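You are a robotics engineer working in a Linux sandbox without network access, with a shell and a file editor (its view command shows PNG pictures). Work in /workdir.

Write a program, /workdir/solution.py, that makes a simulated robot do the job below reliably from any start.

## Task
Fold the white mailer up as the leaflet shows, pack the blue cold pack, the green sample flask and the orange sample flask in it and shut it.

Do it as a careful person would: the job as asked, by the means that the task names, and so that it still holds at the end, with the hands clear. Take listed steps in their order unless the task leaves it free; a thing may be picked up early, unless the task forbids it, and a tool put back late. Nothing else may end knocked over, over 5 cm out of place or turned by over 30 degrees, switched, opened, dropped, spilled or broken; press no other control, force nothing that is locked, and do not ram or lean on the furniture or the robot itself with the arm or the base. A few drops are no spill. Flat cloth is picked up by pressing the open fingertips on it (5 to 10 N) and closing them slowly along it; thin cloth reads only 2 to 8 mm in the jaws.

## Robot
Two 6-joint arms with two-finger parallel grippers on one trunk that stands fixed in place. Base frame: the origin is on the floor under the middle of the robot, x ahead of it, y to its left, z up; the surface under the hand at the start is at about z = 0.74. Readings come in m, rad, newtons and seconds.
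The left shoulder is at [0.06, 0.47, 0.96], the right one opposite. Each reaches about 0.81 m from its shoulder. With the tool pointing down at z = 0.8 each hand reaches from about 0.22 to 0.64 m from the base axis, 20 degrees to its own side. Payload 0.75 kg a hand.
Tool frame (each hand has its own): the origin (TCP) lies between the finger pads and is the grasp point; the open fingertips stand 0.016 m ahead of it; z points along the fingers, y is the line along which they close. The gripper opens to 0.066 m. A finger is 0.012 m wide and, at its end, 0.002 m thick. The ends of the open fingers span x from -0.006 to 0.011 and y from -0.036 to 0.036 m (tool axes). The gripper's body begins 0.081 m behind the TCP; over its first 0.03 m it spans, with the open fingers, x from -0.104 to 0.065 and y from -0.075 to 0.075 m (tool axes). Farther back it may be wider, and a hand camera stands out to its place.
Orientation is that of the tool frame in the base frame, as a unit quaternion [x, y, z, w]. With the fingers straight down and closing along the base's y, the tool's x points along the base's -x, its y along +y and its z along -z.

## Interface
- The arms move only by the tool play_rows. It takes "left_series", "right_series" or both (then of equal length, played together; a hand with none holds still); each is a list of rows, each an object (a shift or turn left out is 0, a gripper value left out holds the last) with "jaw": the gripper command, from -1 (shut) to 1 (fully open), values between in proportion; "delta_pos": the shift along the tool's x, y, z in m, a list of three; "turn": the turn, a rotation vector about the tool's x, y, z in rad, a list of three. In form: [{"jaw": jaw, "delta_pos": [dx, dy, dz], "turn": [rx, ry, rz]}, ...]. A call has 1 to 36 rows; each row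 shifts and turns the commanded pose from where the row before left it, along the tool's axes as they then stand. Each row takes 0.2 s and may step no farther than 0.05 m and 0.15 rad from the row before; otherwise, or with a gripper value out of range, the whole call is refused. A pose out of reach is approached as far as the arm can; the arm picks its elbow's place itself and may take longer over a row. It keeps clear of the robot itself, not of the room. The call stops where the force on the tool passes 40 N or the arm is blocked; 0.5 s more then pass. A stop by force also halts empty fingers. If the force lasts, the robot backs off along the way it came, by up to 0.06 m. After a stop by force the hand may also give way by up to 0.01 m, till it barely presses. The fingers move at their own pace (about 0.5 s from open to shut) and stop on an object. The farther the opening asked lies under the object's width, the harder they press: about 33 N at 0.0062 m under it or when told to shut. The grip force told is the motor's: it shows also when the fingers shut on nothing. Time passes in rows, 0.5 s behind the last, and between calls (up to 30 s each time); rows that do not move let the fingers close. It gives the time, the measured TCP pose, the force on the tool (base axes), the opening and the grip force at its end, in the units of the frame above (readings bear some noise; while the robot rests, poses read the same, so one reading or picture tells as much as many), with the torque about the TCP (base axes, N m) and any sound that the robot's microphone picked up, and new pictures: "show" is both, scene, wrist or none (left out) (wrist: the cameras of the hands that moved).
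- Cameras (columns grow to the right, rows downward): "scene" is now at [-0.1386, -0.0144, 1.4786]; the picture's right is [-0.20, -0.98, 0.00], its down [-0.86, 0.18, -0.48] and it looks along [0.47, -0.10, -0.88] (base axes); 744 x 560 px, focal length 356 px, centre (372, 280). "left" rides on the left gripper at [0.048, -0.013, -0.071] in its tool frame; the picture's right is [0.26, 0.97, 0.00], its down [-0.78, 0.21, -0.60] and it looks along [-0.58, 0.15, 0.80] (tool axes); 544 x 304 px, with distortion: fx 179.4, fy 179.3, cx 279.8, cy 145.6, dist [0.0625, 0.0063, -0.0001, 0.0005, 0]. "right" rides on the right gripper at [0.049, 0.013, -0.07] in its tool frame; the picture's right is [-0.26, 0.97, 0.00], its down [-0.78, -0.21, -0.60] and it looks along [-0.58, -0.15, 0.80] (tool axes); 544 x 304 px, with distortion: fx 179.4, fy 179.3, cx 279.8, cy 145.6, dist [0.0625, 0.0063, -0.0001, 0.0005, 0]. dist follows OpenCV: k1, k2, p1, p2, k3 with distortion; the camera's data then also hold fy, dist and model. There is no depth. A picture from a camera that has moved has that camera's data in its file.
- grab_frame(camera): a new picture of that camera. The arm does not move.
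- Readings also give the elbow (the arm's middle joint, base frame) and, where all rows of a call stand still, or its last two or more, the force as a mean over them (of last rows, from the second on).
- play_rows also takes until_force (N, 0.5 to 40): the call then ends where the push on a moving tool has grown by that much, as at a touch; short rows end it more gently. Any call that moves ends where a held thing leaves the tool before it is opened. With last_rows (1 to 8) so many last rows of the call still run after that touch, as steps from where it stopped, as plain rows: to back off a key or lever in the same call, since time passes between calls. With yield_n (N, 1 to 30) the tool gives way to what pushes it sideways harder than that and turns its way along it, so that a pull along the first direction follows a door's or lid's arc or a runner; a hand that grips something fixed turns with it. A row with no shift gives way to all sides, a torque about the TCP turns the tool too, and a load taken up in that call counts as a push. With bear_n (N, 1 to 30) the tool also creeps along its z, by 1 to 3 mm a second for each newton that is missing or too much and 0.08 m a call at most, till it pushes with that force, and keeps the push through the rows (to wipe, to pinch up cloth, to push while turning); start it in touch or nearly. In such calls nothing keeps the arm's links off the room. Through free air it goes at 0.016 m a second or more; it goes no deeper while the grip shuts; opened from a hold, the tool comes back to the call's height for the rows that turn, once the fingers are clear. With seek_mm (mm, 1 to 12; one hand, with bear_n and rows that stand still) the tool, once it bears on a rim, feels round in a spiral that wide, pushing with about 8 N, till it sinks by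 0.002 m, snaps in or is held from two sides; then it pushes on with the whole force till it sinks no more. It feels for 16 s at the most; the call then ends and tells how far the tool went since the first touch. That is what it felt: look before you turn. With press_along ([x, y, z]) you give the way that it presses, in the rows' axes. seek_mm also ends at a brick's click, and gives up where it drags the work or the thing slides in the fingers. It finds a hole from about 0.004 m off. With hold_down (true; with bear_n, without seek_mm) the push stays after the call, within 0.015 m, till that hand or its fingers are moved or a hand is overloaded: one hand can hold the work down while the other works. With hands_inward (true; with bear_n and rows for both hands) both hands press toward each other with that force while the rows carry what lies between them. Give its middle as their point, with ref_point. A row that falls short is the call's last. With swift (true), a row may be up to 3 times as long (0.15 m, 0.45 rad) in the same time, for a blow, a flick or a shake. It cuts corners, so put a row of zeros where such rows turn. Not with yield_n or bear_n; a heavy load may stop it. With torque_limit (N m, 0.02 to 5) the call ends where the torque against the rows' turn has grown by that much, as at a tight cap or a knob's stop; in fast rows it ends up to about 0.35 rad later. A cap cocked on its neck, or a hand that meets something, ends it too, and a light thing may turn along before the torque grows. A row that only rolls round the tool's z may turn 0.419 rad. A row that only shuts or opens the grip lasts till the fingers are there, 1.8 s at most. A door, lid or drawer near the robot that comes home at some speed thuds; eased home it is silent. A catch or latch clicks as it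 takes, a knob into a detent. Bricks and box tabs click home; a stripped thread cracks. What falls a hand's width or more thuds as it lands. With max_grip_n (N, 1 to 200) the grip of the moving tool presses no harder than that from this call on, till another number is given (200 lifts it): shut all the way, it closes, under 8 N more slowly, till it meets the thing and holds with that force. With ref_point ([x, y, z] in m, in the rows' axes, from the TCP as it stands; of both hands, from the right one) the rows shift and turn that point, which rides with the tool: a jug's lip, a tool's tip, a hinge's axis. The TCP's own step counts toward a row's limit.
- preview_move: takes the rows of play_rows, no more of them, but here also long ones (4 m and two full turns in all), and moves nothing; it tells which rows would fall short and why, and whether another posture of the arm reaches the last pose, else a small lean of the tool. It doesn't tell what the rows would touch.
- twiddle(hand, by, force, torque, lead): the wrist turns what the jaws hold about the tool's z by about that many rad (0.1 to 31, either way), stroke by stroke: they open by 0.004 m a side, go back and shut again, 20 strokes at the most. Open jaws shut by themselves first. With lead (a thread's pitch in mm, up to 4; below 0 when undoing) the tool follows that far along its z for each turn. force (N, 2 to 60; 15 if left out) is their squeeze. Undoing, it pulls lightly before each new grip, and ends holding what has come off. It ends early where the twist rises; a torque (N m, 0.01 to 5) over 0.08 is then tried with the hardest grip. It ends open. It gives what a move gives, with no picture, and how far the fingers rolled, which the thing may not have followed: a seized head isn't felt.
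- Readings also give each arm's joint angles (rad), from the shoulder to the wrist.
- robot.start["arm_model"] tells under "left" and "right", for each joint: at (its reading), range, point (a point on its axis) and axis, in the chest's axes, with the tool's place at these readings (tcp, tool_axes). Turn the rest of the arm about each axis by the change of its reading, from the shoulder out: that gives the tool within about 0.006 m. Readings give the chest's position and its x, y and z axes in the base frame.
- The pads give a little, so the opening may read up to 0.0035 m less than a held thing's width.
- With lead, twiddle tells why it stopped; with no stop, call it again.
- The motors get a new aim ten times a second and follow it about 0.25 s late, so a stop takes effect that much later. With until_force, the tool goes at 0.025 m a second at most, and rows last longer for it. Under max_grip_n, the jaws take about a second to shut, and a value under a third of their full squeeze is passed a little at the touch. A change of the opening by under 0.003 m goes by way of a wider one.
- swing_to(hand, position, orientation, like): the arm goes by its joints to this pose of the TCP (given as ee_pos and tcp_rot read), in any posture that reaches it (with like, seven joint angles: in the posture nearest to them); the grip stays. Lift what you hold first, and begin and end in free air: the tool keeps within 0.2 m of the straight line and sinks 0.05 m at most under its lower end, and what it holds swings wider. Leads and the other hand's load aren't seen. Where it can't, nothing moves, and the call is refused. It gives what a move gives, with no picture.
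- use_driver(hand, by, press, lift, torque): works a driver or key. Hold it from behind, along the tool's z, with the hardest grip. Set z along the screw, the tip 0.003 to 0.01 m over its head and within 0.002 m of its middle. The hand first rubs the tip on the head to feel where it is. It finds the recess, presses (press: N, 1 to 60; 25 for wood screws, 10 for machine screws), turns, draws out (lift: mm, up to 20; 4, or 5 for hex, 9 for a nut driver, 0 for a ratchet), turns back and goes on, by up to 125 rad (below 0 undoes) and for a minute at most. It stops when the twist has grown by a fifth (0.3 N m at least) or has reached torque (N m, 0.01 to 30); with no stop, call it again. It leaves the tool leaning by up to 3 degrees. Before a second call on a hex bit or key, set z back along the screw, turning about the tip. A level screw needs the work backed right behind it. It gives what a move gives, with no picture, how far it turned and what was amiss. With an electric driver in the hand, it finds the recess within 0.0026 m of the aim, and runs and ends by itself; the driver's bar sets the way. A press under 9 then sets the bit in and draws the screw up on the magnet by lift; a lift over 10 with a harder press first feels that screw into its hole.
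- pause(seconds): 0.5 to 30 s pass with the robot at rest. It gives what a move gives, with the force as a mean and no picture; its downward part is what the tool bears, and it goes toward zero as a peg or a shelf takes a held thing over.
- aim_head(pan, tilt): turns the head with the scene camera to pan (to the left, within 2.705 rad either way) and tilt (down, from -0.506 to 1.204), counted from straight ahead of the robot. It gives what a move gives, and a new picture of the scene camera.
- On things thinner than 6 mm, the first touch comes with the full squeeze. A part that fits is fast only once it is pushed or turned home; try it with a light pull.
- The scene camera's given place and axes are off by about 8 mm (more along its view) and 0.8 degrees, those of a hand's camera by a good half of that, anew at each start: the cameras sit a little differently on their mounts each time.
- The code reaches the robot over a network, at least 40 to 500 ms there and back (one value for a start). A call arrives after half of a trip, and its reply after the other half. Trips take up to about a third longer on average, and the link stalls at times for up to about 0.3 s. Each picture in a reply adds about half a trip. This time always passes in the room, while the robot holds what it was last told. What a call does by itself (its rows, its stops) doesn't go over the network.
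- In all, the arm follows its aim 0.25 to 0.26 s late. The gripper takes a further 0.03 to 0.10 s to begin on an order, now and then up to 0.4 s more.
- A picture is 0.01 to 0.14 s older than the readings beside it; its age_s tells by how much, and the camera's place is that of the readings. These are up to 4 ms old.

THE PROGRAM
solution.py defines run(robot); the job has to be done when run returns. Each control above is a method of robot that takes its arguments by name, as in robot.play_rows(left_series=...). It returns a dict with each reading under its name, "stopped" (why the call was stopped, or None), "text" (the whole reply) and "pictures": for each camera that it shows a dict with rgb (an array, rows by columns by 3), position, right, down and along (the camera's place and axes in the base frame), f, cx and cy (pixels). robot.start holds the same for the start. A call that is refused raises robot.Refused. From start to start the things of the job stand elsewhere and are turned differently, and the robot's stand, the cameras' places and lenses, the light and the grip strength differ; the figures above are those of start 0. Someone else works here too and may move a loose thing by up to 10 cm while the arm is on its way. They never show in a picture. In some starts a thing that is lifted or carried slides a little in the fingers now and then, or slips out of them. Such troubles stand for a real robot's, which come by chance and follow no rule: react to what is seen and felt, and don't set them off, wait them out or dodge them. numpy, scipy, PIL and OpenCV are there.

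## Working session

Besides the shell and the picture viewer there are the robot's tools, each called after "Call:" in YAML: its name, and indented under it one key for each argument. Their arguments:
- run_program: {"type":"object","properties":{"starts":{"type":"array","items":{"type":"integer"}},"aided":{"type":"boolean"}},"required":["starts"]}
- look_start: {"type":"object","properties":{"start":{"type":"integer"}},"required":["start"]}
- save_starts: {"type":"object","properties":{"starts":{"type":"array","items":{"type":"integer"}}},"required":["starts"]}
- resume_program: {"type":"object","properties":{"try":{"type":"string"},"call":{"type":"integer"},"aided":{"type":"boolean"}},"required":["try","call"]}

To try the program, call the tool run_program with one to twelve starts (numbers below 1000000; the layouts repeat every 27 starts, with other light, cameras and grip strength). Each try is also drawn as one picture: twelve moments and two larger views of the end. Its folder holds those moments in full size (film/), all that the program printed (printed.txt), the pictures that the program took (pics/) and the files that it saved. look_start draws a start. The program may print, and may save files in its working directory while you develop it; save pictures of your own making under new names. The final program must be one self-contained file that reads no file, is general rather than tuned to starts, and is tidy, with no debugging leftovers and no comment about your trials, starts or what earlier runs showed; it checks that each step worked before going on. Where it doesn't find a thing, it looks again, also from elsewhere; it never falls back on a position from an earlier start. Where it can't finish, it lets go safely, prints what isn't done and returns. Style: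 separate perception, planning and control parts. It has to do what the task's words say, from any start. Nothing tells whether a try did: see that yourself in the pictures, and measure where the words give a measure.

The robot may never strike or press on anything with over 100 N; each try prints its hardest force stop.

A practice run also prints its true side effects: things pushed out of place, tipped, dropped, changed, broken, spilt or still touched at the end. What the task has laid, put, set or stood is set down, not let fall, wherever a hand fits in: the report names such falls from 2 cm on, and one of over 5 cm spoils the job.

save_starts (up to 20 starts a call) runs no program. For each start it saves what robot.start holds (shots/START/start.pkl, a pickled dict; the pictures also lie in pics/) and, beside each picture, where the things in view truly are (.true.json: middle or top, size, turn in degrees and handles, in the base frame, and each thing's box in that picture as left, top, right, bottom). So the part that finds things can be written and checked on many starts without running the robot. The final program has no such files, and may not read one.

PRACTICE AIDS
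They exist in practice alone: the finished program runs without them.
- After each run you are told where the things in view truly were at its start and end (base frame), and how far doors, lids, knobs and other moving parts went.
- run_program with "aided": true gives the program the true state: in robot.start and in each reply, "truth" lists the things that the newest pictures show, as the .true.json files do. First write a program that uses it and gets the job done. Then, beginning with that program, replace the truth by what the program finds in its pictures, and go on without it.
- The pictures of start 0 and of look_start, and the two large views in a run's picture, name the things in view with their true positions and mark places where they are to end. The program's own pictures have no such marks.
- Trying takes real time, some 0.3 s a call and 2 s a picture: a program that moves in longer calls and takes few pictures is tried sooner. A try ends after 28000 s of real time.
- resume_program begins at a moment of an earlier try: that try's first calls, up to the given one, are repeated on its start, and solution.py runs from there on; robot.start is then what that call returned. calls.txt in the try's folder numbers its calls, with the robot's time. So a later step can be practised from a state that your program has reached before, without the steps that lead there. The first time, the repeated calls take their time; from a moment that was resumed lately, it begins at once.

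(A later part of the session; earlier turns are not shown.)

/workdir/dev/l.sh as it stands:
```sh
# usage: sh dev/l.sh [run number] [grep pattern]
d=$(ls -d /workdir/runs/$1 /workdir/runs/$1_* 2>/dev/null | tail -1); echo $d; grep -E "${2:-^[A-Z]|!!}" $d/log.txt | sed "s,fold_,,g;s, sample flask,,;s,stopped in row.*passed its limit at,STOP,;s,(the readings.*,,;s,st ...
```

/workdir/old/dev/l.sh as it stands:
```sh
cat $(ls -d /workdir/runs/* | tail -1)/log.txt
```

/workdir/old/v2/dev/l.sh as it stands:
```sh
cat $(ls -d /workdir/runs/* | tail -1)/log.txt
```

Call:
run_program:
  starts: [28,36,39,34]
  aided: true

```text
start 28: the program ran to its end; ended at 295 s after 147 calls; force stops 1, the hardest at 40 N; side effects: none; picture: runs/111_start28/film.png
truly, at the start (base frame, m): white mailer middle [0.264, -0.191, 0.741], turned -86.0 degrees; blue cold pack middle [0.332, 0.105, 0.748], turned 13.0 degrees; white mailer inside top [0.268, -0.191, 0.743], turned -86.0 degrees; green sample flask middle [0.582, 0.0, 0.749], turned -74.0 degrees; orange sample flask middle [0.471, -0.399, 0.749], turned -113.0 degrees; white mailer right back ear middle [0.368, -0.3, 0.741], turned to 0.0 degrees (shut 90.0, open 0.0); white mailer right wall top middle [0.277, -0.362, 0.741], turned to 0.0 degrees (shut 90.0, open 0.0); white mailer right outer wall middle [0.274, -0.322, 0.741], turned to -0.0 degrees (shut 90.0, open 0.0); white mailer right inner wall middle [0.28, -0.402, 0.741], turned to 0.0 degrees (shut 90.0, open 0.0); white mailer right lid wing middle [0.463, -0.286, 0.741], turned to 0.0 degrees (shut 90.0, open 0.0); white mailer left inner wall middle [0.248, 0.02, 0.741], turned to 0.0 degrees (shut 90.0, open 0.0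); white mailer left wall top middle [0.251, -0.02, 0.741], turned to 0.0 degrees (shut 90.0, open 0.0); white mailer back wall middle [0.36, -0.184, 0.741], turned to -0.0 degrees (shut 90.0, open 0.0); white mailer left outer wall middle [0.254, -0.06, 0.741], turned to -0.0 degrees (shut 90.0, open 0.0); white mailer left back ear middle [0.35, -0.068, 0.741], turned to 0.0 degrees (shut 90.0, open 0.0); white mailer lid middle [0.455, -0.176, 0.741], turned to -0.0 degrees (shut 90.0, open 0.0)
truly, at the end (base frame, m): white mailer middle [0.33, -0.198, 0.742], turned -73.0 degrees; blue cold pack middle [0.481, 0.116, 0.748], turned 6.0 degrees; white mailer inside top [0.334, -0.197, 0.743], turned -73.0 degrees; green sample flask middle [0.582, 0.0, 0.749], turned -74.0 degrees; orange sample flask middle [0.476, -0.457, 0.749], turned -113.0 degrees; white mailer right inner wall middle [0.39, -0.401, 0.742], turned to 0.1 degrees (shut 90.0, open 0.0); yellow cream spout middle [0.291, 0.262, 0.76], turned -55.0 degrees; white mailer right wall top middle [0.379, -0.362, 0.742], turned to 0.2 degrees (shut 90.0, open 0.0); white mailer right outer wall middle [0.367, -0.323, 0.742], turned to 0.0 degrees (shut 90.0, open 0.0); white mailer right front ear middle [0.272, -0.336, 0.743], turned to 1.0 degrees (shut 90.0, open 0.0); white mailer right back ear middle [0.449, -0.284, 0.761], turned to 0.5 degrees (shut 90.0, open 0.0); milk tank middle [0.515, 0.245, 0.782], turned -90.0 degrees; white mailer right lid wing middle [0.525, -0.255, 0.811], turned to 0.7 degrees (shut 90.0, open 0.0); white mailer left inner wall middle [0.27, 0.004, 0.753], turned to 17.7 degrees (shut 90.0, open 0.0); orange float middle [0.325, 0.415, 0.75], turned -90.0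 degrees; brass bowl nut middle [0.215, 0.4, 0.746], turned -180.0 degrees
truly, parts that move: white mailer right back ear turns from 90 (shut) to 0 (open) degrees: 0 at the start, 0 to 0.6 on the way, 0.5 at the end; white mailer right wall top turns from 90 (shut) to 0 (open) degrees: 0 at the start, 0 to 0.2 on the way, 0.2 at the end; white mailer right outer wall turns from 90 (shut) to 0 (open) degrees: -0 at the start, -0 to 0.4 on the way, 0 at the end; white mailer right inner wall turns from 90 (shut) to 0 (open) degrees: 0 at the start, 0 to 0.1 on the way, 0.1 at the end; white mailer right lid wing turns from 90 (shut) to 0 (open) degrees: 0 at the start, 0 to 5.1 on the way, 0.7 at the end; white mailer left inner wall turns from 90 (shut) to 0 (open) degrees: 0 at the start, -0.2 to 42.4 on the way, 17.7 at the end; white mailer left wall top turns from 90 (shut) to 0 (open) degrees: 0 at the start, -0.4 to 11.9 on the way, 0.7 at the end; white mailer back wall turns from 90 (shut) to 0 (open) degrees: -0 at the start, -0.6 to 81.1 on the way, 31.7 at the end
FAILED fold up the back wall the finger did not get under the blank's end

start 36: the program ran to its end; ended at 238 s after 136 calls; force stops 0; side effects: sample box front is still touched; picture: runs/111_start36/film.png
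truly, at the start (base frame, m): white mailer middle [0.305, -0.212, 0.741], turned -81.0 degrees; blue cold pack middle [0.386, 0.087, 0.748], turned -21.0 degrees; white mailer inside top [0.309, -0.211, 0.743], turned -81.0 degrees; green sample flask middle [0.511, 0.047, 0.749], turned -105.0 degrees; orange sample flask middle [0.444, -0.449, 0.749], turned -114.0 degrees; white mailer right outer wall middle [0.325, -0.341, 0.741], turned to -0.0 degrees (shut 90.0, open 0.0); white mailer right back ear middle [0.417, -0.312, 0.741], turned to 0.0 degrees (shut 90.0, open 0.0); white mailer right wall top middle [0.331, -0.381, 0.741], turned to 0.0 degrees (shut 90.0, open 0.0); white mailer right inner wall middle [0.337, -0.421, 0.741], turned to 0.0 degrees (shut 90.0, open 0.0); white mailer back wall middle [0.401, -0.197, 0.741], turned to -0.0 degrees (shut 90.0, open 0.0); white mailer right front ear middle [0.229, -0.341, 0.741], turned to -0.0 degrees (shut 90.0, open 0.0); white mailer right lid wing middle [0.511, -0.291, 0.741], turned to 0.0 degrees (shut 90.0, open 0.0); white mailer front wall middle [0.21, -0.226, 0.741], turned to -0.0 degrees (shut 90.0, open 0.0); white mailer lid middle [0.494, -0.182, 0.741], turned to -0.0 degrees (shut 90.0, open 0.0); white mailer left inner wall middle [0.273, -0.002, 0.741], turned to 0.0 degrees (shut 90.0, open 0.0); white mailer left wall top middle [0.279, -0.042, 0.741], turned to 0.0 degrees (shut 90.0, open 0.0)
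truly, at the end (base frame, m): white mailer middle [0.353, -0.186, 0.742], turned -92.0 degrees; blue cold pack middle [0.415, 0.118, 0.748], turned -21.0 degrees; white mailer inside top [0.357, -0.186, 0.744], turned -92.0 degrees; green sample flask middle [0.511, 0.047, 0.749], turned -105.0 degrees; orange sample flask middle [0.448, -0.452, 0.749], turned -116.0 degrees; white mailer right front ear middle [0.29, -0.3, 0.779], turned to 0.6 degrees (shut 90.0, open 0.0); white mailer front wall middle [0.295, -0.183, 0.78], turned to 89.6 degrees (shut 90.0, open 0.0); white mailer left inner wall middle [0.362, 0.024, 0.755], turned to 19.2 degrees (shut 90.0, open 0.0); white mailer right outer wall middle [0.348, -0.317, 0.743], turned to 0.4 degrees (shut 90.0, open 0.0); white mailer left wall top middle [0.36, -0.014, 0.742], turned to 0.4 degrees (shut 90.0, open 0.0); white mailer back wall middle [0.415, -0.188, 0.779], turned to 86.0 degrees (shut 90.0, open 0.0); white mailer right back ear middle [0.422, -0.302, 0.777], turned to -25.3 degrees (shut 90.0, open 0.0); white mailer left outer wall middle [0.359, -0.055, 0.742], turned to 0.2 degrees (shut 90.0, open 0.0); white mailer left front ear middle [0.3, -0.067, 0.779], turned to 0.6 degrees (shut 90.0, open 0.0); white mailer right lid wing middle [0.422, -0.298, 0.873], turned to 0.6 degrees (shut 90.0, open 0.0); white mailer lid middle [0.427, -0.188, 0.873], turned to -3.7 degrees (shut 90.0, open 0.0)
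truly, parts that move: white mailer right outer wall turns from 90 (shut) to 0 (open) degrees: -0 at the start, -0 to 0.9 on the way, 0.4 at the end; white mailer right back ear turns from 90 (shut) to 0 (open) degrees: 0 at the start, -68.1 to 0 on the way, -25.3 at the end; white mailer right wall top turns from 90 (shut) to 0 (open) degrees: 0 at the start, -0.2 to 0 on the way, -0.2 at the end; white mailer right inner wall turns from 90 (shut) to 0 (open) degrees: 0 at the start, -0.2 to 0 on the way, -0.2 at the end; white mailer back wall turns from 90 (shut) to 0 (open) degrees: -0 at the start, -0.6 to 160.2 on the way, 86 at the end; white mailer right front ear turns from 90 (shut) to 0 (open) degrees: -0 at the start, -0 to 0.6 on the way, 0.6 at the end; white mailer right lid wing turns from 90 (shut) to 0 (open) degrees: 0 at the start, 0 to 5 on the way, 0.6 at the end; white mailer front wall turns from 90 (shut) to 0 (open) degrees: -0 at the start, -0 to 89.9 on the way, 89.6 at the end

start 39: the program ran to its end; ended at 245 s after 143 calls; force stops 1, the hardest at 40 N; side effects: sample box front is still touched; picture: runs/111_start39/film.png
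truly, at the start (base frame, m): white mailer middle [0.283, -0.229, 0.741], turned -101.0 degrees; blue cold pack middle [0.413, 0.09, 0.748], turned 28.0 degrees; white mailer inside top [0.287, -0.229, 0.743], turned -101.0 degrees; green sample flask middle [0.537, 0.027, 0.749], turned -93.0 degrees; orange sample flask middle [0.542, -0.462, 0.749], turned -80.0 degrees; white mailer left inner wall middle [0.322, -0.02, 0.741], turned to 0.0 degrees (shut 90.0, open 0.0); white mailer left wall top middle [0.315, -0.06, 0.741], turned to 0.0 degrees (shut 90.0, open 0.0); white mailer left outer wall middle [0.307, -0.1, 0.741], turned to -0.0 degrees (shut 90.0, open 0.0); white mailer left front ear middle [0.211, -0.096, 0.741], turned to -0.0 degrees (shut 90.0, open 0.0); white mailer left back ear middle [0.398, -0.132, 0.741], turned to 0.0 degrees (shut 90.0, open 0.0); white mailer front wall middle [0.188, -0.211, 0.741], turned to -0.0 degrees (shut 90.0, open 0.0); white mailer right wall top middle [0.251, -0.397, 0.741], turned to 0.0 degrees (shut 90.0, open 0.0); white mailer right outer wall middle [0.258, -0.357, 0.741], turned to -0.0 degrees (shut 90.0, open 0.0); white mailer right back ear middle [0.355, -0.361, 0.741], turned to 0.0 degrees (shut 90.0, open 0.0); white mailer left lid wing middle [0.491, -0.156, 0.741], turned to 0.0 degrees (shut 90.0, open 0.0); yellow cream spout middle [0.291, 0.262, 0.76], turned -55.0 degrees
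truly, at the end (base frame, m): white mailer middle [0.349, -0.187, 0.744], turned -94.0 degrees; blue cold pack middle [0.418, 0.117, 0.748], turned 28.0 degrees; white mailer inside top [0.353, -0.188, 0.745], turned -94.0 degrees; green sample flask middle [0.537, 0.027, 0.749], turned -93.0 degrees; white mailer right front ear middle [0.283, -0.3, 0.782], turned to 0.5 degrees (shut 90.0, open 0.0); white mailer front wall middle [0.291, -0.183, 0.783], turned to 88.7 degrees (shut 90.0, open 0.0); white mailer left inner wall middle [0.364, 0.022, 0.757], turned to 20.6 degrees (shut 90.0, open 0.0); white mailer right outer wall middle [0.34, -0.318, 0.744], turned to 0.5 degrees (shut 90.0, open 0.0); white mailer left wall top middle [0.361, -0.016, 0.744], turned to 0.6 degrees (shut 90.0, open 0.0); white mailer back wall middle [0.411, -0.192, 0.779], turned to 87.3 degrees (shut 90.0, open 0.0); white mailer right back ear middle [0.416, -0.305, 0.777], turned to -29.2 degrees (shut 90.0, open 0.0); white mailer left outer wall middle [0.358, -0.057, 0.744], turned to 0.2 degrees (shut 90.0, open 0.0); white mailer left front ear middle [0.299, -0.067, 0.782], turned to 1.1 degrees (shut 90.0, open 0.0); white mailer right lid wing middle [0.418, -0.302, 0.873], turned to -1.1 degrees (shut 90.0, open 0.0); white mailer lid middle [0.425, -0.192, 0.873], turned to -6.4 degrees (shut 90.0, open 0.0); white mailer right inner wall middle [0.335, -0.399, 0.745], turned to -0.2 degrees (shut 90.0, open 0.0)
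truly, parts that move: white mailer left inner wall turns from 90 (shut) to 0 (open) degrees: 0 at the start, 0 to 48.5 on the way, 20.6 at the end; white mailer left wall top turns from 90 (shut) to 0 (open) degrees: 0 at the start, -0.4 to 11.7 on the way, 0.6 at the end; white mailer left outer wall turns from 90 (shut) to 0 (open) degrees: -0 at the start, -2.2 to 9.9 on the way, 0.2 at the end; white mailer left front ear turns from 90 (shut) to 0 (open) degrees: -0 at the start, -0 to 3.4 on the way, 1.1 at the end; white mailer left back ear turns from 90 (shut) to 0 (open) degrees: 0 at the start, -73 to 0 on the way, -29.5 at the end; white mailer front wall turns from 90 (shut) to 0 (open) degrees: -0 at the start, -0 to 88.7 on the way, 88.7 at the end; white mailer right wall top turns from 90 (shut) to 0 (open) degrees: 0 at the start, -0.2 to 0 on the way, -0.2 at the end; white mailer right outer wall turns from 90 (shut) to 0 (open) degrees: -0 at the start, -0 to 1.4 on the way, 0.5 at the end

start 34: the program ran to its end; ended at 368 s after 192 calls; force stops 0; side effects: sample box front is still touched; picture: runs/111_start34/film.png
truly, at the start (base frame, m): white mailer middle [0.264, -0.211, 0.741], turned -109.0 degrees; blue cold pack middle [0.339, 0.108, 0.748], turned 8.0 degrees; white mailer inside top [0.268, -0.212, 0.743], turned -109.0 degrees; green sample flask middle [0.528, -0.074, 0.749], turned -98.0 degrees; orange sample flask middle [0.515, -0.454, 0.749], turned -75.0 degrees; white mailer left inner wall middle [0.332, -0.01, 0.741], turned to 0.0 degrees (shut 90.0, open 0.0); white mailer left wall top middle [0.319, -0.048, 0.741], turned to 0.0 degrees (shut 90.0, open 0.0); white mailer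 left outer wall middle [0.306, -0.087, 0.741], turned to -0.0 degrees (shut 90.0, open 0.0); white mailer left front ear middle [0.211, -0.07, 0.741], turned to -0.0 degrees (shut 90.0, open 0.0); white mailer left back ear middle [0.392, -0.131, 0.741], turned to 0.0 degrees (shut 90.0, open 0.0); white mailer right back ear middle [0.318, -0.352, 0.741], turned to 0.0 degrees (shut 90.0, open 0.0); white mailer right outer wall middle [0.223, -0.335, 0.741], turned to -0.0 degrees (shut 90.0, open 0.0); white mailer right wall top middle [0.21, -0.374, 0.741], turned to 0.0 degrees (shut 90.0, open 0.0); white mailer front wall middle [0.173, -0.18, 0.741], turned to -0.0 degrees (shut 90.0, open 0.0); white mailer right inner wall middle [0.197, -0.412, 0.741], turned to 0.0 degrees (shut 90.0, open 0.0); white mailer right lid wing middle [0.411, -0.376, 0.741], turned to 0.0 degrees (shut 90.0, open 0.0)
truly, at the end (base frame, m): white mailer middle [0.355, -0.195, 0.744], turned -93.0 degrees; blue cold pack middle [0.416, 0.11, 0.748], turned 8.0 degrees; white mailer inside top [0.359, -0.195, 0.745], turned -93.0 degrees; green sample flask middle [0.527, 0.044, 0.749], turned -98.0 degrees; orange sample flask middle [0.468, -0.471, 0.749], turned -75.0 degrees; white mailer right front ear middle [0.29, -0.308, 0.783], turned to 0.7 degrees (shut 90.0, open 0.0); white mailer front wall middle [0.296, -0.192, 0.783], turned to 88.1 degrees (shut 90.0, open 0.0); white mailer left inner wall middle [0.366, 0.014, 0.757], turned to 20.2 degrees (shut 90.0, open 0.0); white mailer right outer wall middle [0.348, -0.326, 0.745], turned to 0.1 degrees (shut 90.0, open 0.0); white mailer left wall top middle [0.363, -0.023, 0.744], turned to 0.6 degrees (shut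 90.0, open 0.0); white mailer back wall middle [0.416, -0.198, 0.78], turned to 87.9 degrees (shut 90.0, open 0.0); white mailer right back ear middle [0.425, -0.311, 0.778], turned to -33.1 degrees (shut 90.0, open 0.0); white mailer left outer wall middle [0.361, -0.064, 0.744], turned to 0.5 degrees (shut 90.0, open 0.0); white mailer left front ear middle [0.302, -0.076, 0.781], turned to 1.1 degrees (shut 90.0, open 0.0); white mailer right lid wing middle [0.423, -0.308, 0.874], turned to 0.3 degrees (shut 90.0, open 0.0); white mailer lid middle [0.429, -0.198, 0.874], turned to -5.9 degrees (shut 90.0, open 0.0)
truly, parts that move: white mailer left inner wall turns from 90 (shut) to 0 (open) degrees: 0 at the start, 0 to 44.9 on the way, 20.2 at the end; white mailer left wall top turns from 90 (shut) to 0 (open) degrees: 0 at the start, -0.9 to 12 on the way, 0.6 at the end; white mailer left outer wall turns from 90 (shut) to 0 (open) degrees: -0 at the start, -2.3 to 8.6 on the way, 0.5 at the end; white mailer left front ear turns from 90 (shut) to 0 (open) degrees: -0 at the start, -0 to 1.8 on the way, 1.1 at the end; white mailer left back ear turns from 90 (shut) to 0 (open) degrees: 0 at the start, -73.6 to 0.1 on the way, -31.1 at the end; white mailer right back ear turns from 90 (shut) to 0 (open) degrees: 0 at the start, -73.6 to 0.4 on the way, -33.1 at the end; white mailer right outer wall turns from 90 (shut) to 0 (open) degrees: -0 at the start, -1.5 to 0.6 on the way, 0.1 at the end; white mailer right wall top turns from 90 (shut) to 0 (open) degrees: 0 at the start, -0.1 to 0.2 on the way, -0.1 at the end
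```

```bash
cd /workdir; for s in 28 36 39 34; do echo == $s; sh dev/l.sh 111_start$s '^T|STOP' 170; done; awk '/step 2/,0' runs/111_start28/log.txt | cut -c1-215 | sed -n '10,82p'
```

```text
== 28
/workdir/runs/111_start28
T #96 TROUBLE back>crease_back: the right hand cannot reach [ 0.6 -0.3  0.9]
T #108 TROUBLE back>take_handle: the finger did not get under the blank's end
T #119 TROUBLE back>take_handle: a move was STOP 40 N 
T #131 TROUBLE back>take_handle: the finger did not get under the blank's end
T #143 TROUBLE back>take_handle: the finger did not get under the blank's end
T FAILED fold up the back wall the finger did not get under the blank's end
== 36
/workdir/runs/111_start36
== 39
/workdir/runs/111_start39
T #92 TROUBLE back>crease_back: a move was STOP 40 N 
== 34
/workdir/runs/111_start34
T #115 TROUBLE back>travel: the right hand cannot reach [ 0.6 -0.4  0.8]
 #58 bring_blank>draw_along L8 [84 175 2] e[-7 0 -1] F[-9 12 10] w0.1 R8 [60 -48 2] e[1 0 -1] F[-6 -4 4] w65.7 
L #59 t126 take_handle>bring_blank>draw_along (298 -214 1.6) err (-0 -1 -0.5) mis 0.0 |
 #60 take_handle>bring_blank R1 [22 -22 2] e[1 0 -1] F[-2 0 14] w65.7 
 #61 take_handle>bring_blank R1 [22 -22 2] e[1 0 -1] F[0 1 17] w65.8 
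 #62 take_handle>bring_blank L3 [45 204 38] e[3 1 -5] F[4 -8 -4] w0.1 
L #63 t131 take_handle>bring_blank (299 -214 1.6) err (0 -1 -0.5) mis 0.0 |
 #64 bend_left_end>travel L3 [1 224 43] e[1 1 -3] F[6 -10 -4] w65.8 
 #65 bend_left_end>feel_table L2 [1 223 11] e[1 0 -1] F[1 -1 3] w65.8 
 #66 bend_left_end>feel_table L2 [1 224 5] e[1 1 -1] F[0 3 10] w65.7 
 #67 take_handle>bend_left_end L3 [-1 215 6] e[-1 -1 1] F[-6 23 12] w65.7 R3 [22 -22 2] e[1 0 -1] F[-2 -8 24] w65.8 
 #68 take_handle>bend_left_end L3 [-6 214 11] e[-6 0 -10] F[0 12 -7] w65.7 R3 [22 -20 3] e[1 2 0] F[-2 -13 24] w65.4 
 #69 take_handle>bend_left_end L3 [-6 206 39] e[-6 3 -6] F[-3 18 1] w65.8 R3 [22 -20 3] e[1 2 0] F[-2 -11 23] w66.1 
 #70 take_handle>bend_left_end L3 [-6 186 65] e[-6 -4 4] F[-4 16 6] w65.7 R3 [22 -20 3] e[1 2 0] F[-1 -11 24] w65.4 
 #71 take_handle>bend_left_end L2 [0 204 67] e[0 4 -5] F[6 -13 -4] w65.4 R2 [22 -20 3] e[1 2 0] F[-4 -2 20] w65.9 
L #72 t144 take_handle>bend_left_end (298 -215 2.6) err (-0 -1 -0.5) Li=16/17 mis 0.0 |
 #73 take_handle>feel_table L3 [1 230 19] e[1 2 -2] F[5 -8 -6] w65.4 
 #74 take_handle>feel_table L1 [-2 228 22] e[-2 0 1] F[0 2 -5] w65.4 
 #75 take_handle>feel_table L2 [-2 227 15] e[-2 -1 0] F[-5 6 7] w65.3 
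 #76 take_handle L2 [-10 212 16] e[-10 -5 1] F[-4 8 4] w65.4 
 #77 take_handle L2 [-7 211 33] e[-7 -5 2] F[5 -8 -5] w65.5 
 #78 take_handle L2 [-4 206 40] e[-4 -4 4] F[1 -2 3] w65.5 
 #79 take_handle>pinch L4 [-3 207 39] e[-3 -3 3] F[-1 -3 0] w2.0 
 #80 take_handle>let_go R5 [21 -22 80] e[0 -1 -3] F[-2 0 -6] w66.0 
S ck#81 t159 real 188 step 3: fold up the back wall
 #82 crease_back>slide_by_handle L5 [-2 202 45] e[-2 -2 4] F[-5 6 4] w2.1 (307 -214 0.6) Lo=7 Lt=8 Li=34
L #83 t161 fold_back>crease_back>slide_by_handle (307 -214 0.1) err (-0 -0 -0.4) Lo=8/7 Lt=9/8 Li=31/34 mis 0.0 |
 #84 crease_back>travel R14 [278 -160 85] e[1 0 -7] F[-13 3 4] w0.0 (308 -214 0.2) Lo=7 Lt=8 Li=34
 #85 fold_back>crease_back L3 [-12 202 78] e[-2 -1 1] F[4 -8 -6] w2.1 (302 -213 1.2) tilt 15 Lo=6 Lt=8 Li=34
 #86 fold_back>crease_back R5 [284 -68 48] e[5 -6 -4] F[13 -3 -6] w0.0 (305 -208 1.5) tilt 14 Lo=10 Lt=8 Li=32 Rw=4
 #87 fold_back>crease_back L3 [-6 200 55] e[-1 0 2] F[-6 7 3] w2.0 (310 -210 0.9) tilt 6 B=4 Lo=11 Lt=9 Li=34 lid=2 Rw=5
 #88 crease_back>let_go L4 [6 226 88] e[-2 -2 1] F[5 -6 -6] w27.2 (306 -209 4.0) tilt 8 B=2 Lo=4 Lt=2 Li=21 lid=2
 #89 crease_back>travel L12 [-11 52 52] e[-3 2 -1] F[-5 13 4] w66.2 (306 -210 4.4) tilt 7 F=2 B=3 Li=18 lid=2
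 #90 fold_back>crease_back L8 [-8 50 5] e[3 -2 4] F[-2 7 13] w66.2 (309 -212 4.5) B=11 Li=18 lid=8
 #91 fold_back>crease_back L1 [-8 50 5] e[3 -2 4] F[-2 5 14] w66.2 (309 -212 4.5) B=11 Li=18 lid=8
L #92 t181 fold_back>crease_back (309 -212 4.4) err (0 -0 -0.1) B=15/11 Li=17/18 mis 0.0 | lid=8
 #93 fold_back>crease_back R7 [231 -69 125] e[1 -7 -7] F[22 0 -8] w0.0 (319 -203 12.3) B=31 Li=18 lid=12
 #94 fold_back>crease_back R6 [159 -62 186] e[0 -4 -4] F[19 0 -4] w0.0 (324 -199 16.8) B=58 Li=18 lid=10
 #95 fold_back>crease_back R6 [77 -44 198] e[0 1 -1] F[12 1 -3] w0.0 (324 -199 16.8) B=81 Li=18 lid=8 flap=2
 #96 fold_back>crease_back R18 [228 -86 119] e[1 3 3] F[-16 -2 5] w0.0 (324 -199 16.8) B=32 Li=18
T #96 TROUBLE fold_back>crease_back: the right hand cannot reach [ 0.6 -0.3  0.9]
 #97 stand_clear>let_go L4 [-10 88 50] e[-2 -1 -3] F[5 -12 -4] w65.8 
 #98 stand_clear>let_go R5 [257 -21 176] e[-1 1 -3] F[22 2 -4] w24.8 
 #99 rest>travel L10 [36 411 222] e[-7 1 2] F[6 -7 0] w65.8 
  route rest>travel right legs 2 lack 0 ends [19, 40] 0.4s
 #100 rest>travel R19 [33 -240 211] e[0 1 1] F[9 0 0] w66.1 
L #101 t207  (324 -198 16.2) err (1 -0 -1.0) Lo=-1/nan Lt=3/nan Li=16/18 B=31/nan lid=0/nan mis 0.0 |
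 #102 take_handle>travel L9 [1 234 65] e[-1 -1 0] F[2 0 3] w65.8 (323 -198 16.7) B=32 Li=18
 #103 take_handle>feel_table L2 [3 226 21] e[1 -1 0] F[-4 6 4] w65.8 (323 -197 16.6) B=32 Li=18
 #104 take_handle>feel_table L2 [1 226 15] e[-1 -1 0] F[0 1 7] w65.6 (323 -197 16.6) B=32 Li=18
 #105 fold_back>take_handle L2 [3 218 15] e[1 2 0] F[-4 7 7] w66.3 (323 -197 16.6) B=32 Li=18
 #106 fold_back>take_handle L2 [0 211 27] e[-2 -4 -4] F[3 -8 -6] w66.3 (323 -197 16.6) B=32 Li=18 !! left hand out of reach, approached as far as the arm can: row 2 (row 2: the arm can't take that pose from this pos
 #107 fold_back>take_handle L2 [0 211 27] e[-2 2 -9] F[3 -8 -6] w66.3 (323 -197 16.6) B=32 Li=18 !! left hand out of reach, approached as far as the arm can: row 1 (row 1: the arm can't take that pose from this post
 #108 fold_back>take_handle L1 [-17 215 29] e[-19 6 -7] F[2 -6 -4] w66.3 (323 -197 16.6) B=32 Li=18
T #108 TROUBLE fold_back>take_handle: the finger did not get under the blank's end
 #109 stand_clear>let_go L4 [-12 256 77] e[2 0 3] F[5 -7 -5] w66.3 
 #110 stand_clear>let_go R4 [-42 -248 272] e[-5 3 1] F[1 -1 -4] w66.1 
 #111 rest>travel L13 [106 390 220] e[-1 7 0] F[-1 0 -5] w66.3 
 #112 rest>travel R3 [-37 -250 211] e[-1 2 1] F[0 -1 4] w66.1 
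L #113 t230  (324 -198 16.2) err (1 -0 -1.0) Lo=-1/nan Lt=3/nan Li=16/18 mis 0.0 |
 #114 take_handle>travel L9 [6 237 68] e[4 2 3] F[2 0 2] w66.3 (323 -198 16.7) B=32 Li=18
 #115 take_handle>feel_table L2 [6 228 26] e[4 1 5] F[-3 6 4] w66.3 (323 -198 16.7) B=32 Li=18
 #116 take_handle>feel_table L1 [0 225 21] e[-2 -2 0] F[-4 5 5] w66.3 (323 -197 16.6) B=32 Li=18
 #117 take_handle>feel_table L2 [1 227 15] e[-1 0 0] F[-3 3 4] w65.2 (323 -197 16.6) B=32 Li=18
 #118 take_handle>feel_table L1 [1 227 15] e[-1 0 0] F[-2 3 9] w64.9 (323 -197 16.6) B=32 Li=18
 #119 fold_back>take_handle L2 [1 225 15] e[-1 9 0] F[0 0 2] w66.2 (323 -197 16.6) B=32 Li=18 !! stopped in row 2 (left hand): the force on the tool passed its limit at 40 N (the readings are from after the 
T #119 TROUBLE fold_back>take_handle: a move was stopped in row 2 (left hand): the force on the tool passed its limit at 40 N (the readings are from after the stop); the commanded pose is now the measured one
 #120 stand_clear>let_go L5 [-2 255 66] e[-2 2 -2] F[4 -7 -5] w66.2 
 #121 stand_clear>let_go R4 [-40 -249 268] e[-2 0 -1] F[1 0 -5] w66.1 
 #122 rest>travel L8 [103 386 217] e[-4 3 -3] F[0 -1 -4] w66.2 
 #123 rest>travel R3 [-36 -251 209] e[0 1 -1] F[1 1 3] w66.1 
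L #124 t250  (324 -198 16.2) err (1 -0 -1.0) Lo=-1/nan Lt=3/nan Li=16/18 mis 0.0 |
 #125 take_handle>travel L9 [3 239 64] e[0 4 -1] F[2 -1 3] w66.2 (323 -198 16.7) Li=18
 #126 take_handle>feel_table L2 [3 228 20] e[1 1 -1] F[-4 4 4] w66.2 (323 -198 16.7) B=32 Li=18
```

```bash
cd /workdir; for s in 36 39 34; do echo == $s; grep -E 'take_handle>bend_left_end L3|^L.*bend_left' runs/111_start$s/log.txt | cut -c1-135 | sed 's/take_handle>//'; done; echo; awk '/step 3/,/step 4/' runs/111_start36/log.txt | cut -c1-190 | sed 's/fold_back>//' | head -42; echo;  awk '/step 3/,/step 4/' runs/111_start39/log.txt | cut -c1-190 | sed 's/fold_back>//' | sed -n 8,22p; echo;  awk '/step 3/,/step 4/' runs/111_start34/log.txt | cut -c1-190 | sed 's/fold_back>//' | sed -n 8,36p
```

```text
== 36
 #59 bend_left_end L3 [-2 216 5] e[-2 0 0] F[-8 26 13] w66.1 R3 [13 -22 2] e[1 -6 -1] F[3 -6 20] w65.7 
 #60 bend_left_end L3 [-8 214 10] e[-8 -1 -11] F[2 11 -6] w66.2 R3 [12 -20 2] e[0 -4 -1] F[3 -12 18] w65.7 
 #61 bend_left_end L3 [-8 208 34] e[-8 5 -11] F[-4 23 0] w66.2 R3 [12 -20 2] e[0 -4 -1] F[1 -12 20] w65.7 
 #62 bend_left_end L3 [-8 191 59] e[-8 1 -1] F[-7 20 12] w66.1 R3 [12 -20 2] e[0 -4 -1] F[2 -12 19] w65.7 
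L #64 t117 bend_left_end (304 -218 2.5) err (-1 -1 0.4) Li=18/18 mis 0.0 |
== 39
 #63 bend_left_end L3 [-1 216 5] e[-1 0 0] F[-5 24 12] w65.9 R3 [24 -19 2] e[0 -2 -1] F[0 -6 18] w65.6 
 #64 bend_left_end L3 [-6 214 12] e[-6 0 -9] F[1 12 -8] w65.9 R3 [24 -17 2] e[0 0 -1] F[-2 -11 17] w65.5 
 #65 bend_left_end L3 [-7 204 40] e[-7 1 -4] F[-4 21 2] w66.0 R3 [25 -18 2] e[1 -1 -1] F[-2 -11 15] w65.6 
 #66 bend_left_end L3 [-7 181 68] e[-7 -9 8] F[-5 17 9] w65.9 R3 [25 -17 2] e[1 0 -1] F[-3 -11 19] w65.6 
L #68 t118 bend_left_end (296 -219 -1.9) err (-0 -1 -0.3) Li=19/20 mis 0.0 |
== 34
 #75 bend_left_end L3 [-3 217 5] e[-3 1 0] F[-4 19 16] w66.1 R3 [29 -23 2] e[-2 -1 -1] F[-6 -8 16] w65.4 
 #76 bend_left_end L3 [-11 212 15] e[-11 -4 -6] F[1 12 -7] w66.1 R3 [30 -20 2] e[-1 2 -1] F[-1 -8 14] w65.7 
 #77 bend_left_end L3 [-11 204 39] e[-11 2 -5] F[-4 19 0] w66.2 R3 [30 -20 2] e[-1 2 -1] F[0 -9 13] w66.0 
 #78 bend_left_end L3 [-11 180 68] e[-11 -9 9] F[-8 18 7] w66.1 R3 [30 -20 2] e[-1 2 -1] F[-2 -7 14] w66.0 
L #80 t148 bend_left_end (307 -218 0.5) err (-1 0 0.2) Li=17/18 mis 0.0 |

S ck#73 t129 real 174 step 3: fold up the back wall
 #74 crease_back>slide_by_handle L4 [-4 202 42] e[-2 0 1] F[-6 6 5] w1.7 (308 -212 0.1) Lo=5 Lt=8 Li=36
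L #75 t131 crease_back>slide_by_handle (307 -212 0.4) err (-1 -1 0.3) Lo=5/4 Lt=12/8 Li=32/36 mis 0.0 |
 #76 crease_back>travel R14 [280 -158 89] e[2 1 -3] F[-12 2 5] w0.0 (308 -212 0.1) Lo=5 Lt=8 Li=36
 #77 crease_back L3 [-14 202 76] e[-3 -2 -1] F[5 -8 -6] w1.7 (300 -214 0.1) tilt 16 Lo=5 Lt=8 Li=36
 #78 crease_back R5 [290 -64 52] e[6 -13 0] F[11 -4 -5] w0.0 (301 -210 0.3) tilt 15 Lo=7 Lt=8 Li=35 Rw=4
 #79 crease_back L3 [-7 201 52] e[0 1 -1] F[-7 8 3] w1.7 (308 -209 0.3) tilt 7 B=4 LFe=2 Lo=10 Lt=9 Li=37 lid=2 Rw=5
 #80 crease_back>let_go L4 [5 224 86] e[0 0 -1] F[5 -7 -6] w26.8 (305 -205 2.9) tilt 8 B=2 Lo=3 Lt=2 Li=22 lid=2
 #81 crease_back>travel L12 [-13 46 50] e[-3 1 -3] F[-6 16 3] w65.8 (306 -204 2.2) tilt 7 F=2 B=3 Li=19 lid=3
 #82 crease_back L8 [-9 47 6] e[3 -1 5] F[-2 2 13] w65.8 (309 -206 2.9) B=11 Li=19 lid=8
 #83 crease_back L1 [-9 47 6] e[3 -1 5] F[-5 8 17] w65.8 (309 -206 2.9) B=11 Li=19 lid=8
L #84 t149 crease_back (308 -207 3.4) err (-1 -0 0.4) B=15/11 Li=18/19 mis 0.0 | lid=8
 #85 crease_back R7 [235 -67 125] e[4 -11 -7] F[22 -1 -7] w0.0 (319 -200 10.3) B=30 Li=19 lid=13 flap=2
 #86 crease_back R6 [167 -44 185] e[2 1 -5] F[18 2 -4] w0.0 (321 -198 12.5) B=56 Li=19 lid=10 flap=3
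 #87 crease_back R6 [84 -35 198] e[1 1 -1] F[12 2 0] w0.0 (321 -198 12.5) B=78 Li=19 lid=9 flap=2
 #88 crease_back R18 [234 -67 114] e[-1 5 -2] F[-18 -2 4] w0.0 (321 -198 12.5) B=36 Li=19 flap=2
 #89 crease_back L3 [-11 72 44] e[1 1 -7] F[5 -13 -6] w66.0 R3 [226 -158 120] e[3 2 4] F[-14 1 6] w0.0 (320 -196 11.9) B=30 Li=19
L #90 t162 crease_back (319 -197 12.7) err (-2 -0 0.8) B=33/30 lid=-0/nan mis 0.0 |
  route take_handle>travel left legs 2 lack 1 ends [29, 30] 0.2s
 #91 take_handle>travel L15 [-4 235 65] e[1 -1 0] F[5 -8 -6] w66.0 (321 -196 12.1) Li=19
 #92 take_handle>feel_table L2 [-6 229 22] e[-2 1 1] F[-4 7 6] w66.0 (321 -196 12.1) Li=19
 #93 take_handle>feel_table L2 [-6 229 16] e[-2 1 1] F[-6 8 12] w65.7 (321 -196 12.1) Li=19
 #94 take_handle>feel_table L1 [-6 228 16] e[-2 0 1] F[-5 8 8] w66.0 (321 -196 12.1) Li=19
 #95 take_handle L2 [-7 213 18] e[-3 -4 2] F[-3 8 3] w65.9 (321 -196 12.1) Li=19
 #96 take_handle L2 [-5 213 31] e[-1 -3 0] F[5 -9 -7] w65.9 (321 -196 12.1) Li=19
 #97 take_handle L2 [-5 207 39] e[-1 -3 3] F[1 -2 4] w65.9 (321 -196 12.1) Li=19
 #98 take_handle>pinch L4 [-4 214 38] e[2 -2 2] F[2 -2 3] w1.4 (316 -203 10.1) Lt=7 Li=33
 #99 slide_by_handle L6 [-4 208 43] e[2 0 2] F[-6 7 5] w1.5 (304 -218 -1.9) tilt 2 Lt=9 Li=40
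L #100 t178 slide_by_handle (302 -220 -0.3) err (-2 -2 1.6) Lo=8/-0 Lt=10/9 Li=31/40 mis 0.0 |
 #101 travel R3 [273 -120 78] e[-1 4 -5] F[15 -3 -8] w0.0 (304 -219 -1.9) tilt 2 Lt=9 Li=40
 #102 fold_back R3 [265 -30 78] e[-5 7 -5] F[13 0 -7] w0.0 (305 -219 -1.3) tilt 2 B=32 Lt=9 Li=40
 #103 fold_back L1 [-4 209 41] e[3 2 0] F[-4 4 9] w1.5 (300 -217 -3.2) B=31 Lt=8 Li=40
 #104 fold_back R6 [218 -3 165] e[0 1 -3] F[16 2 -6] w0.0 (300 -217 -3.4) B=49 Lt=7 Li=41 lid=3
 #105 fold_back R6 [126 -9 201] e[1 0 0] F[12 1 -4] w0.0 (300 -217 -3.4) B=69 Lt=7 Li=41 lid=6 flap=2
 #106 fold_back R6 [44 -22 156] e[1 0 2] F[10 2 -3] w0.0 (300 -217 -3.4) B=93 Lt=7 Li=41 lid=7
L #107 t189 fold_back (297 -217 -2.4) err (-3 0 1.1) B=93/93 lid=5/7 mis 0.0 | Lo=-0 Li=41
 #108 overbend_back R11 [12 -15 49] e[5 0 4] F[8 3 1] w0.0 (300 -218 -3.5) B=136 Lt=7 Li=41
 #109 overbend_back R4 [8 -15 46] e[-1 -1 1] F[6 -1 6] w0.0 (297 -218 -3.9) B=140 LBe=-6 RBe=-6 Lt=6 Li=41
 #110 overbend_back R4 [4 -15 41] e[-8 -1 -4] F[10 0 16] w0.0 (294 -218 -4.6) B=145 LBe=-16 RBe=-16 Lt=6 Li=42
 #111 overbend_back R4 [2 -15 38] e[-14 -2 -7] F[12 1 16] w0.0 (291 -218 -5.2) B=148 LBe=-25 RBe=-25 Lt=6 Li=42
 #112 overbend_back R4 [1 -15 35] e[-18 -3 -10] F[14 3 18] w0.0 (288 -218 -6.1) B=151 LBe=-35 RBe=-35 Lt=6 Li=41
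 #113 overbend_back R4 [-1 -15 31] e[-23 -4 -14] F[11 -1 18] w0.0 (285 -219 -6.3) B=155 LBe=-49 RBe=-49 Lt=6 Li=41 lid=-7

 #83 crease_back>let_go L4 [2 228 88] e[0 -1 1] F[4 -6 -6] w26.6 (305 -209 2.4) tilt 6 B=3 LFe=2 Li=21 lid=2
 #84 crease_back>travel L12 [-11 48 52] e[1 1 -1] F[-5 14 3] w66.1 (306 -209 3.0) tilt 7 F=2 B=3 Li=20 lid=2
 #85 crease_back L8 [-12 49 5] e[1 -2 4] F[2 -2 12] w66.1 (308 -212 4.1) B=12 Li=20 lid=8
 #86 crease_back L1 [-12 49 5] e[1 -1 4] F[1 -1 15] w66.1 (308 -211 4.1) B=12 Li=20 lid=8
L #87 t147 crease_back (308 -212 3.8) err (-0 -1 -0.3) B=16/12 Li=19/20 mis 0.0 | lid=8
 #88 crease_back R7 [233 -70 122] e[3 -9 -10] F[23 0 -6] w0.0 (318 -204 11.5) B=31 Li=20 lid=12
 #89 crease_back R6 [165 -52 184] e[1 -1 -6] F[17 2 -6] w0.0 (321 -201 14.2) B=57 Li=20 lid=10 flap=2
 #90 crease_back R6 [82 -39 197] e[1 2 -2] F[13 3 -3] w0.0 (321 -201 14.2) B=79 Li=20 lid=9 flap=2
 #91 crease_back R18 [232 -78 115] e[-1 2 -1] F[-18 -2 5] w0.0 (321 -201 14.2) B=35 Li=20 flap=2
 #92 crease_back L3 [-11 73 44] e[1 1 -7] F[-2 4 0] w65.9 R3 [220 -171 132] e[3 0 15] F[9 -1 0] w0.0 (320 -199 14.3) B=30 Li=20 !! stopped in row 3 (right hand): the force on the t
T #92 TROUBLE crease_back: a move was stopped in row 3 (right hand): the force on the tool passed its limit at 40 N (the readings are from after the stop); the commanded pose is no
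 #93 stand_clear>let_go L4 [-20 118 87] e[-2 0 -4] F[5 -10 -3] w65.9 
 #94 stand_clear>let_go R5 [260 -116 187] e[-1 0 -5] F[2 0 -5] w24.9 
 #95 rest>travel L9 [38 411 219] e[-1 1 -1] F[8 -8 0] w65.9 
 #96 rest>travel R17 [34 -241 211] e[-2 0 1] F[8 0 1] w66.0 

 #95 crease_back>let_go L4 [5 230 87] e[0 0 0] F[6 -7 -7] w26.9 (304 -211 2.7) tilt 7 B=3 LFe=2 Li=19 lid=3
 #96 crease_back>travel L12 [-9 50 50] e[-2 0 -3] F[-7 15 3] w65.8 (304 -210 2.9) tilt 7 F=2 B=3 Li=19 lid=3
 #97 crease_back L8 [-4 50 5] e[5 0 4] F[0 -2 11] w66.0 (306 -210 3.5) B=11 Li=19 lid=8
 #98 crease_back L1 [-4 50 4] e[5 1 3] F[-2 3 15] w66.0 (306 -209 3.8) B=11 Li=19 lid=8
L #99 t180 crease_back (305 -209 3.9) err (-0 0 0.1) B=15/11 Li=18/19 mis 0.0 | lid=8
 #100 crease_back R7 [234 -69 124] e[3 -12 -8] F[22 -2 -7] w0.0 (315 -202 11.0) B=29 Li=19 lid=14 flap=2
 #101 crease_back R6 [164 -50 183] e[0 -1 -7] F[18 1 -5] w0.0 (319 -198 14.1) B=56 Li=19 lid=10 flap=2
 #102 crease_back R6 [82 -39 195] e[0 0 -4] F[13 3 -2] w0.0 (319 -198 14.1) B=79 Li=19 lid=9 flap=2
 #103 crease_back R18 [230 -73 114] e[-3 4 -2] F[-19 -2 3] w0.0 (319 -198 14.1) B=35 Li=19
 #104 crease_back L3 [-4 74 47] e[4 2 -4] F[5 -13 -5] w66.0 R3 [216 -160 115] e[-2 5 -2] F[-17 1 4] w0.0 (318 -198 13.9) B=31 Li=19
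L #105 t193 crease_back (317 -198 14.2) err (-2 0 0.3) B=32/31 lid=-0/nan mis 0.0 |
  route take_handle>travel left legs 2 lack 0 ends [29, 30] 0.4s
 #106 take_handle>travel L17 [-2 237 68] e[1 0 3] F[4 -8 -5] w66.0 (319 -199 13.8) Li=19
 #107 take_handle>feel_table L2 [-3 229 24] e[0 0 3] F[-4 7 5] w66.0 (319 -199 13.8) Li=19
 #108 take_handle>feel_table L2 [-4 230 16] e[-1 1 1] F[-2 6 10] w65.9 (319 -199 13.8) Li=19
 #109 take_handle L2 [-6 218 16] e[-3 0 0] F[-3 9 4] w65.8 (319 -199 13.8) Li=19
 #110 take_handle L2 [-4 216 29] e[-1 -1 -2] F[3 -8 -6] w65.8 (319 -199 13.8) Li=19 !! left hand out of reach, approached as far as the arm can: row 2 (row 2: the arm can't take th
 #111 take_handle L2 [-6 214 30] e[-3 3 -6] F[3 -8 -6] w65.8 (319 -199 13.8) Li=19 !! left hand out of reach, approached as far as the arm can: row 1 (row 1: the arm can't take tha
 #112 take_handle L1 [-6 214 31] e[-3 3 -5] F[3 -8 -5] w65.8 (319 -199 13.8) Li=19 !! left hand out of reach, approached as far as the arm can: row 1 (row 1: the arm can't take tha
 #113 take_handle>pinch L4 [0 219 40] e[3 0 4] F[1 -1 5] w1.8 (320 -207 13.8) Lt=7 Li=33
 #114 slide_by_handle L6 [-4 213 46] e[4 -1 5] F[-6 8 6] w1.9 (313 -224 -0.2) Lt=9 Li=40
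L #115 t210 slide_by_handle (310 -224 0.7) err (-2 0 0.9) Lo=4/-0 Lt=11/9 Li=33/40 mis 0.0 |
T #115 TROUBLE travel: the right hand cannot reach [ 0.6 -0.4  0.8]
 #116 stand_clear>let_go L4 [5 255 93] e[3 2 2] F[5 -7 -5] w27.1 
 #117 stand_clear>let_go R4 [253 -81 168] e[-2 2 -6] F[13 -2 -3] w25.2 
 #118 rest>travel L9 [16 431 220] e[1 8 0] F[1 1 -6] w65.9 
 #119 rest>travel R17 [44 -225 212] e[-3 2 2] F[8 -1 0] w66.1 
L #120 t222  (312 -235 2.8) err (-11 1 1.6) Lo=6/nan Lt=0/nan Li=15/19 B=1/nan lid=-1/nan mis 0.069 0.069 0.068 0.068 0.068 0.067 0.067 0.068 0.068 0.067 0.068 |
 #121 take_handle>travel L8 [-6 238 66] e[0 2 1] F[-6 9 3] w65.9 (319 -235 3.0) tilt 28 Li=19
```

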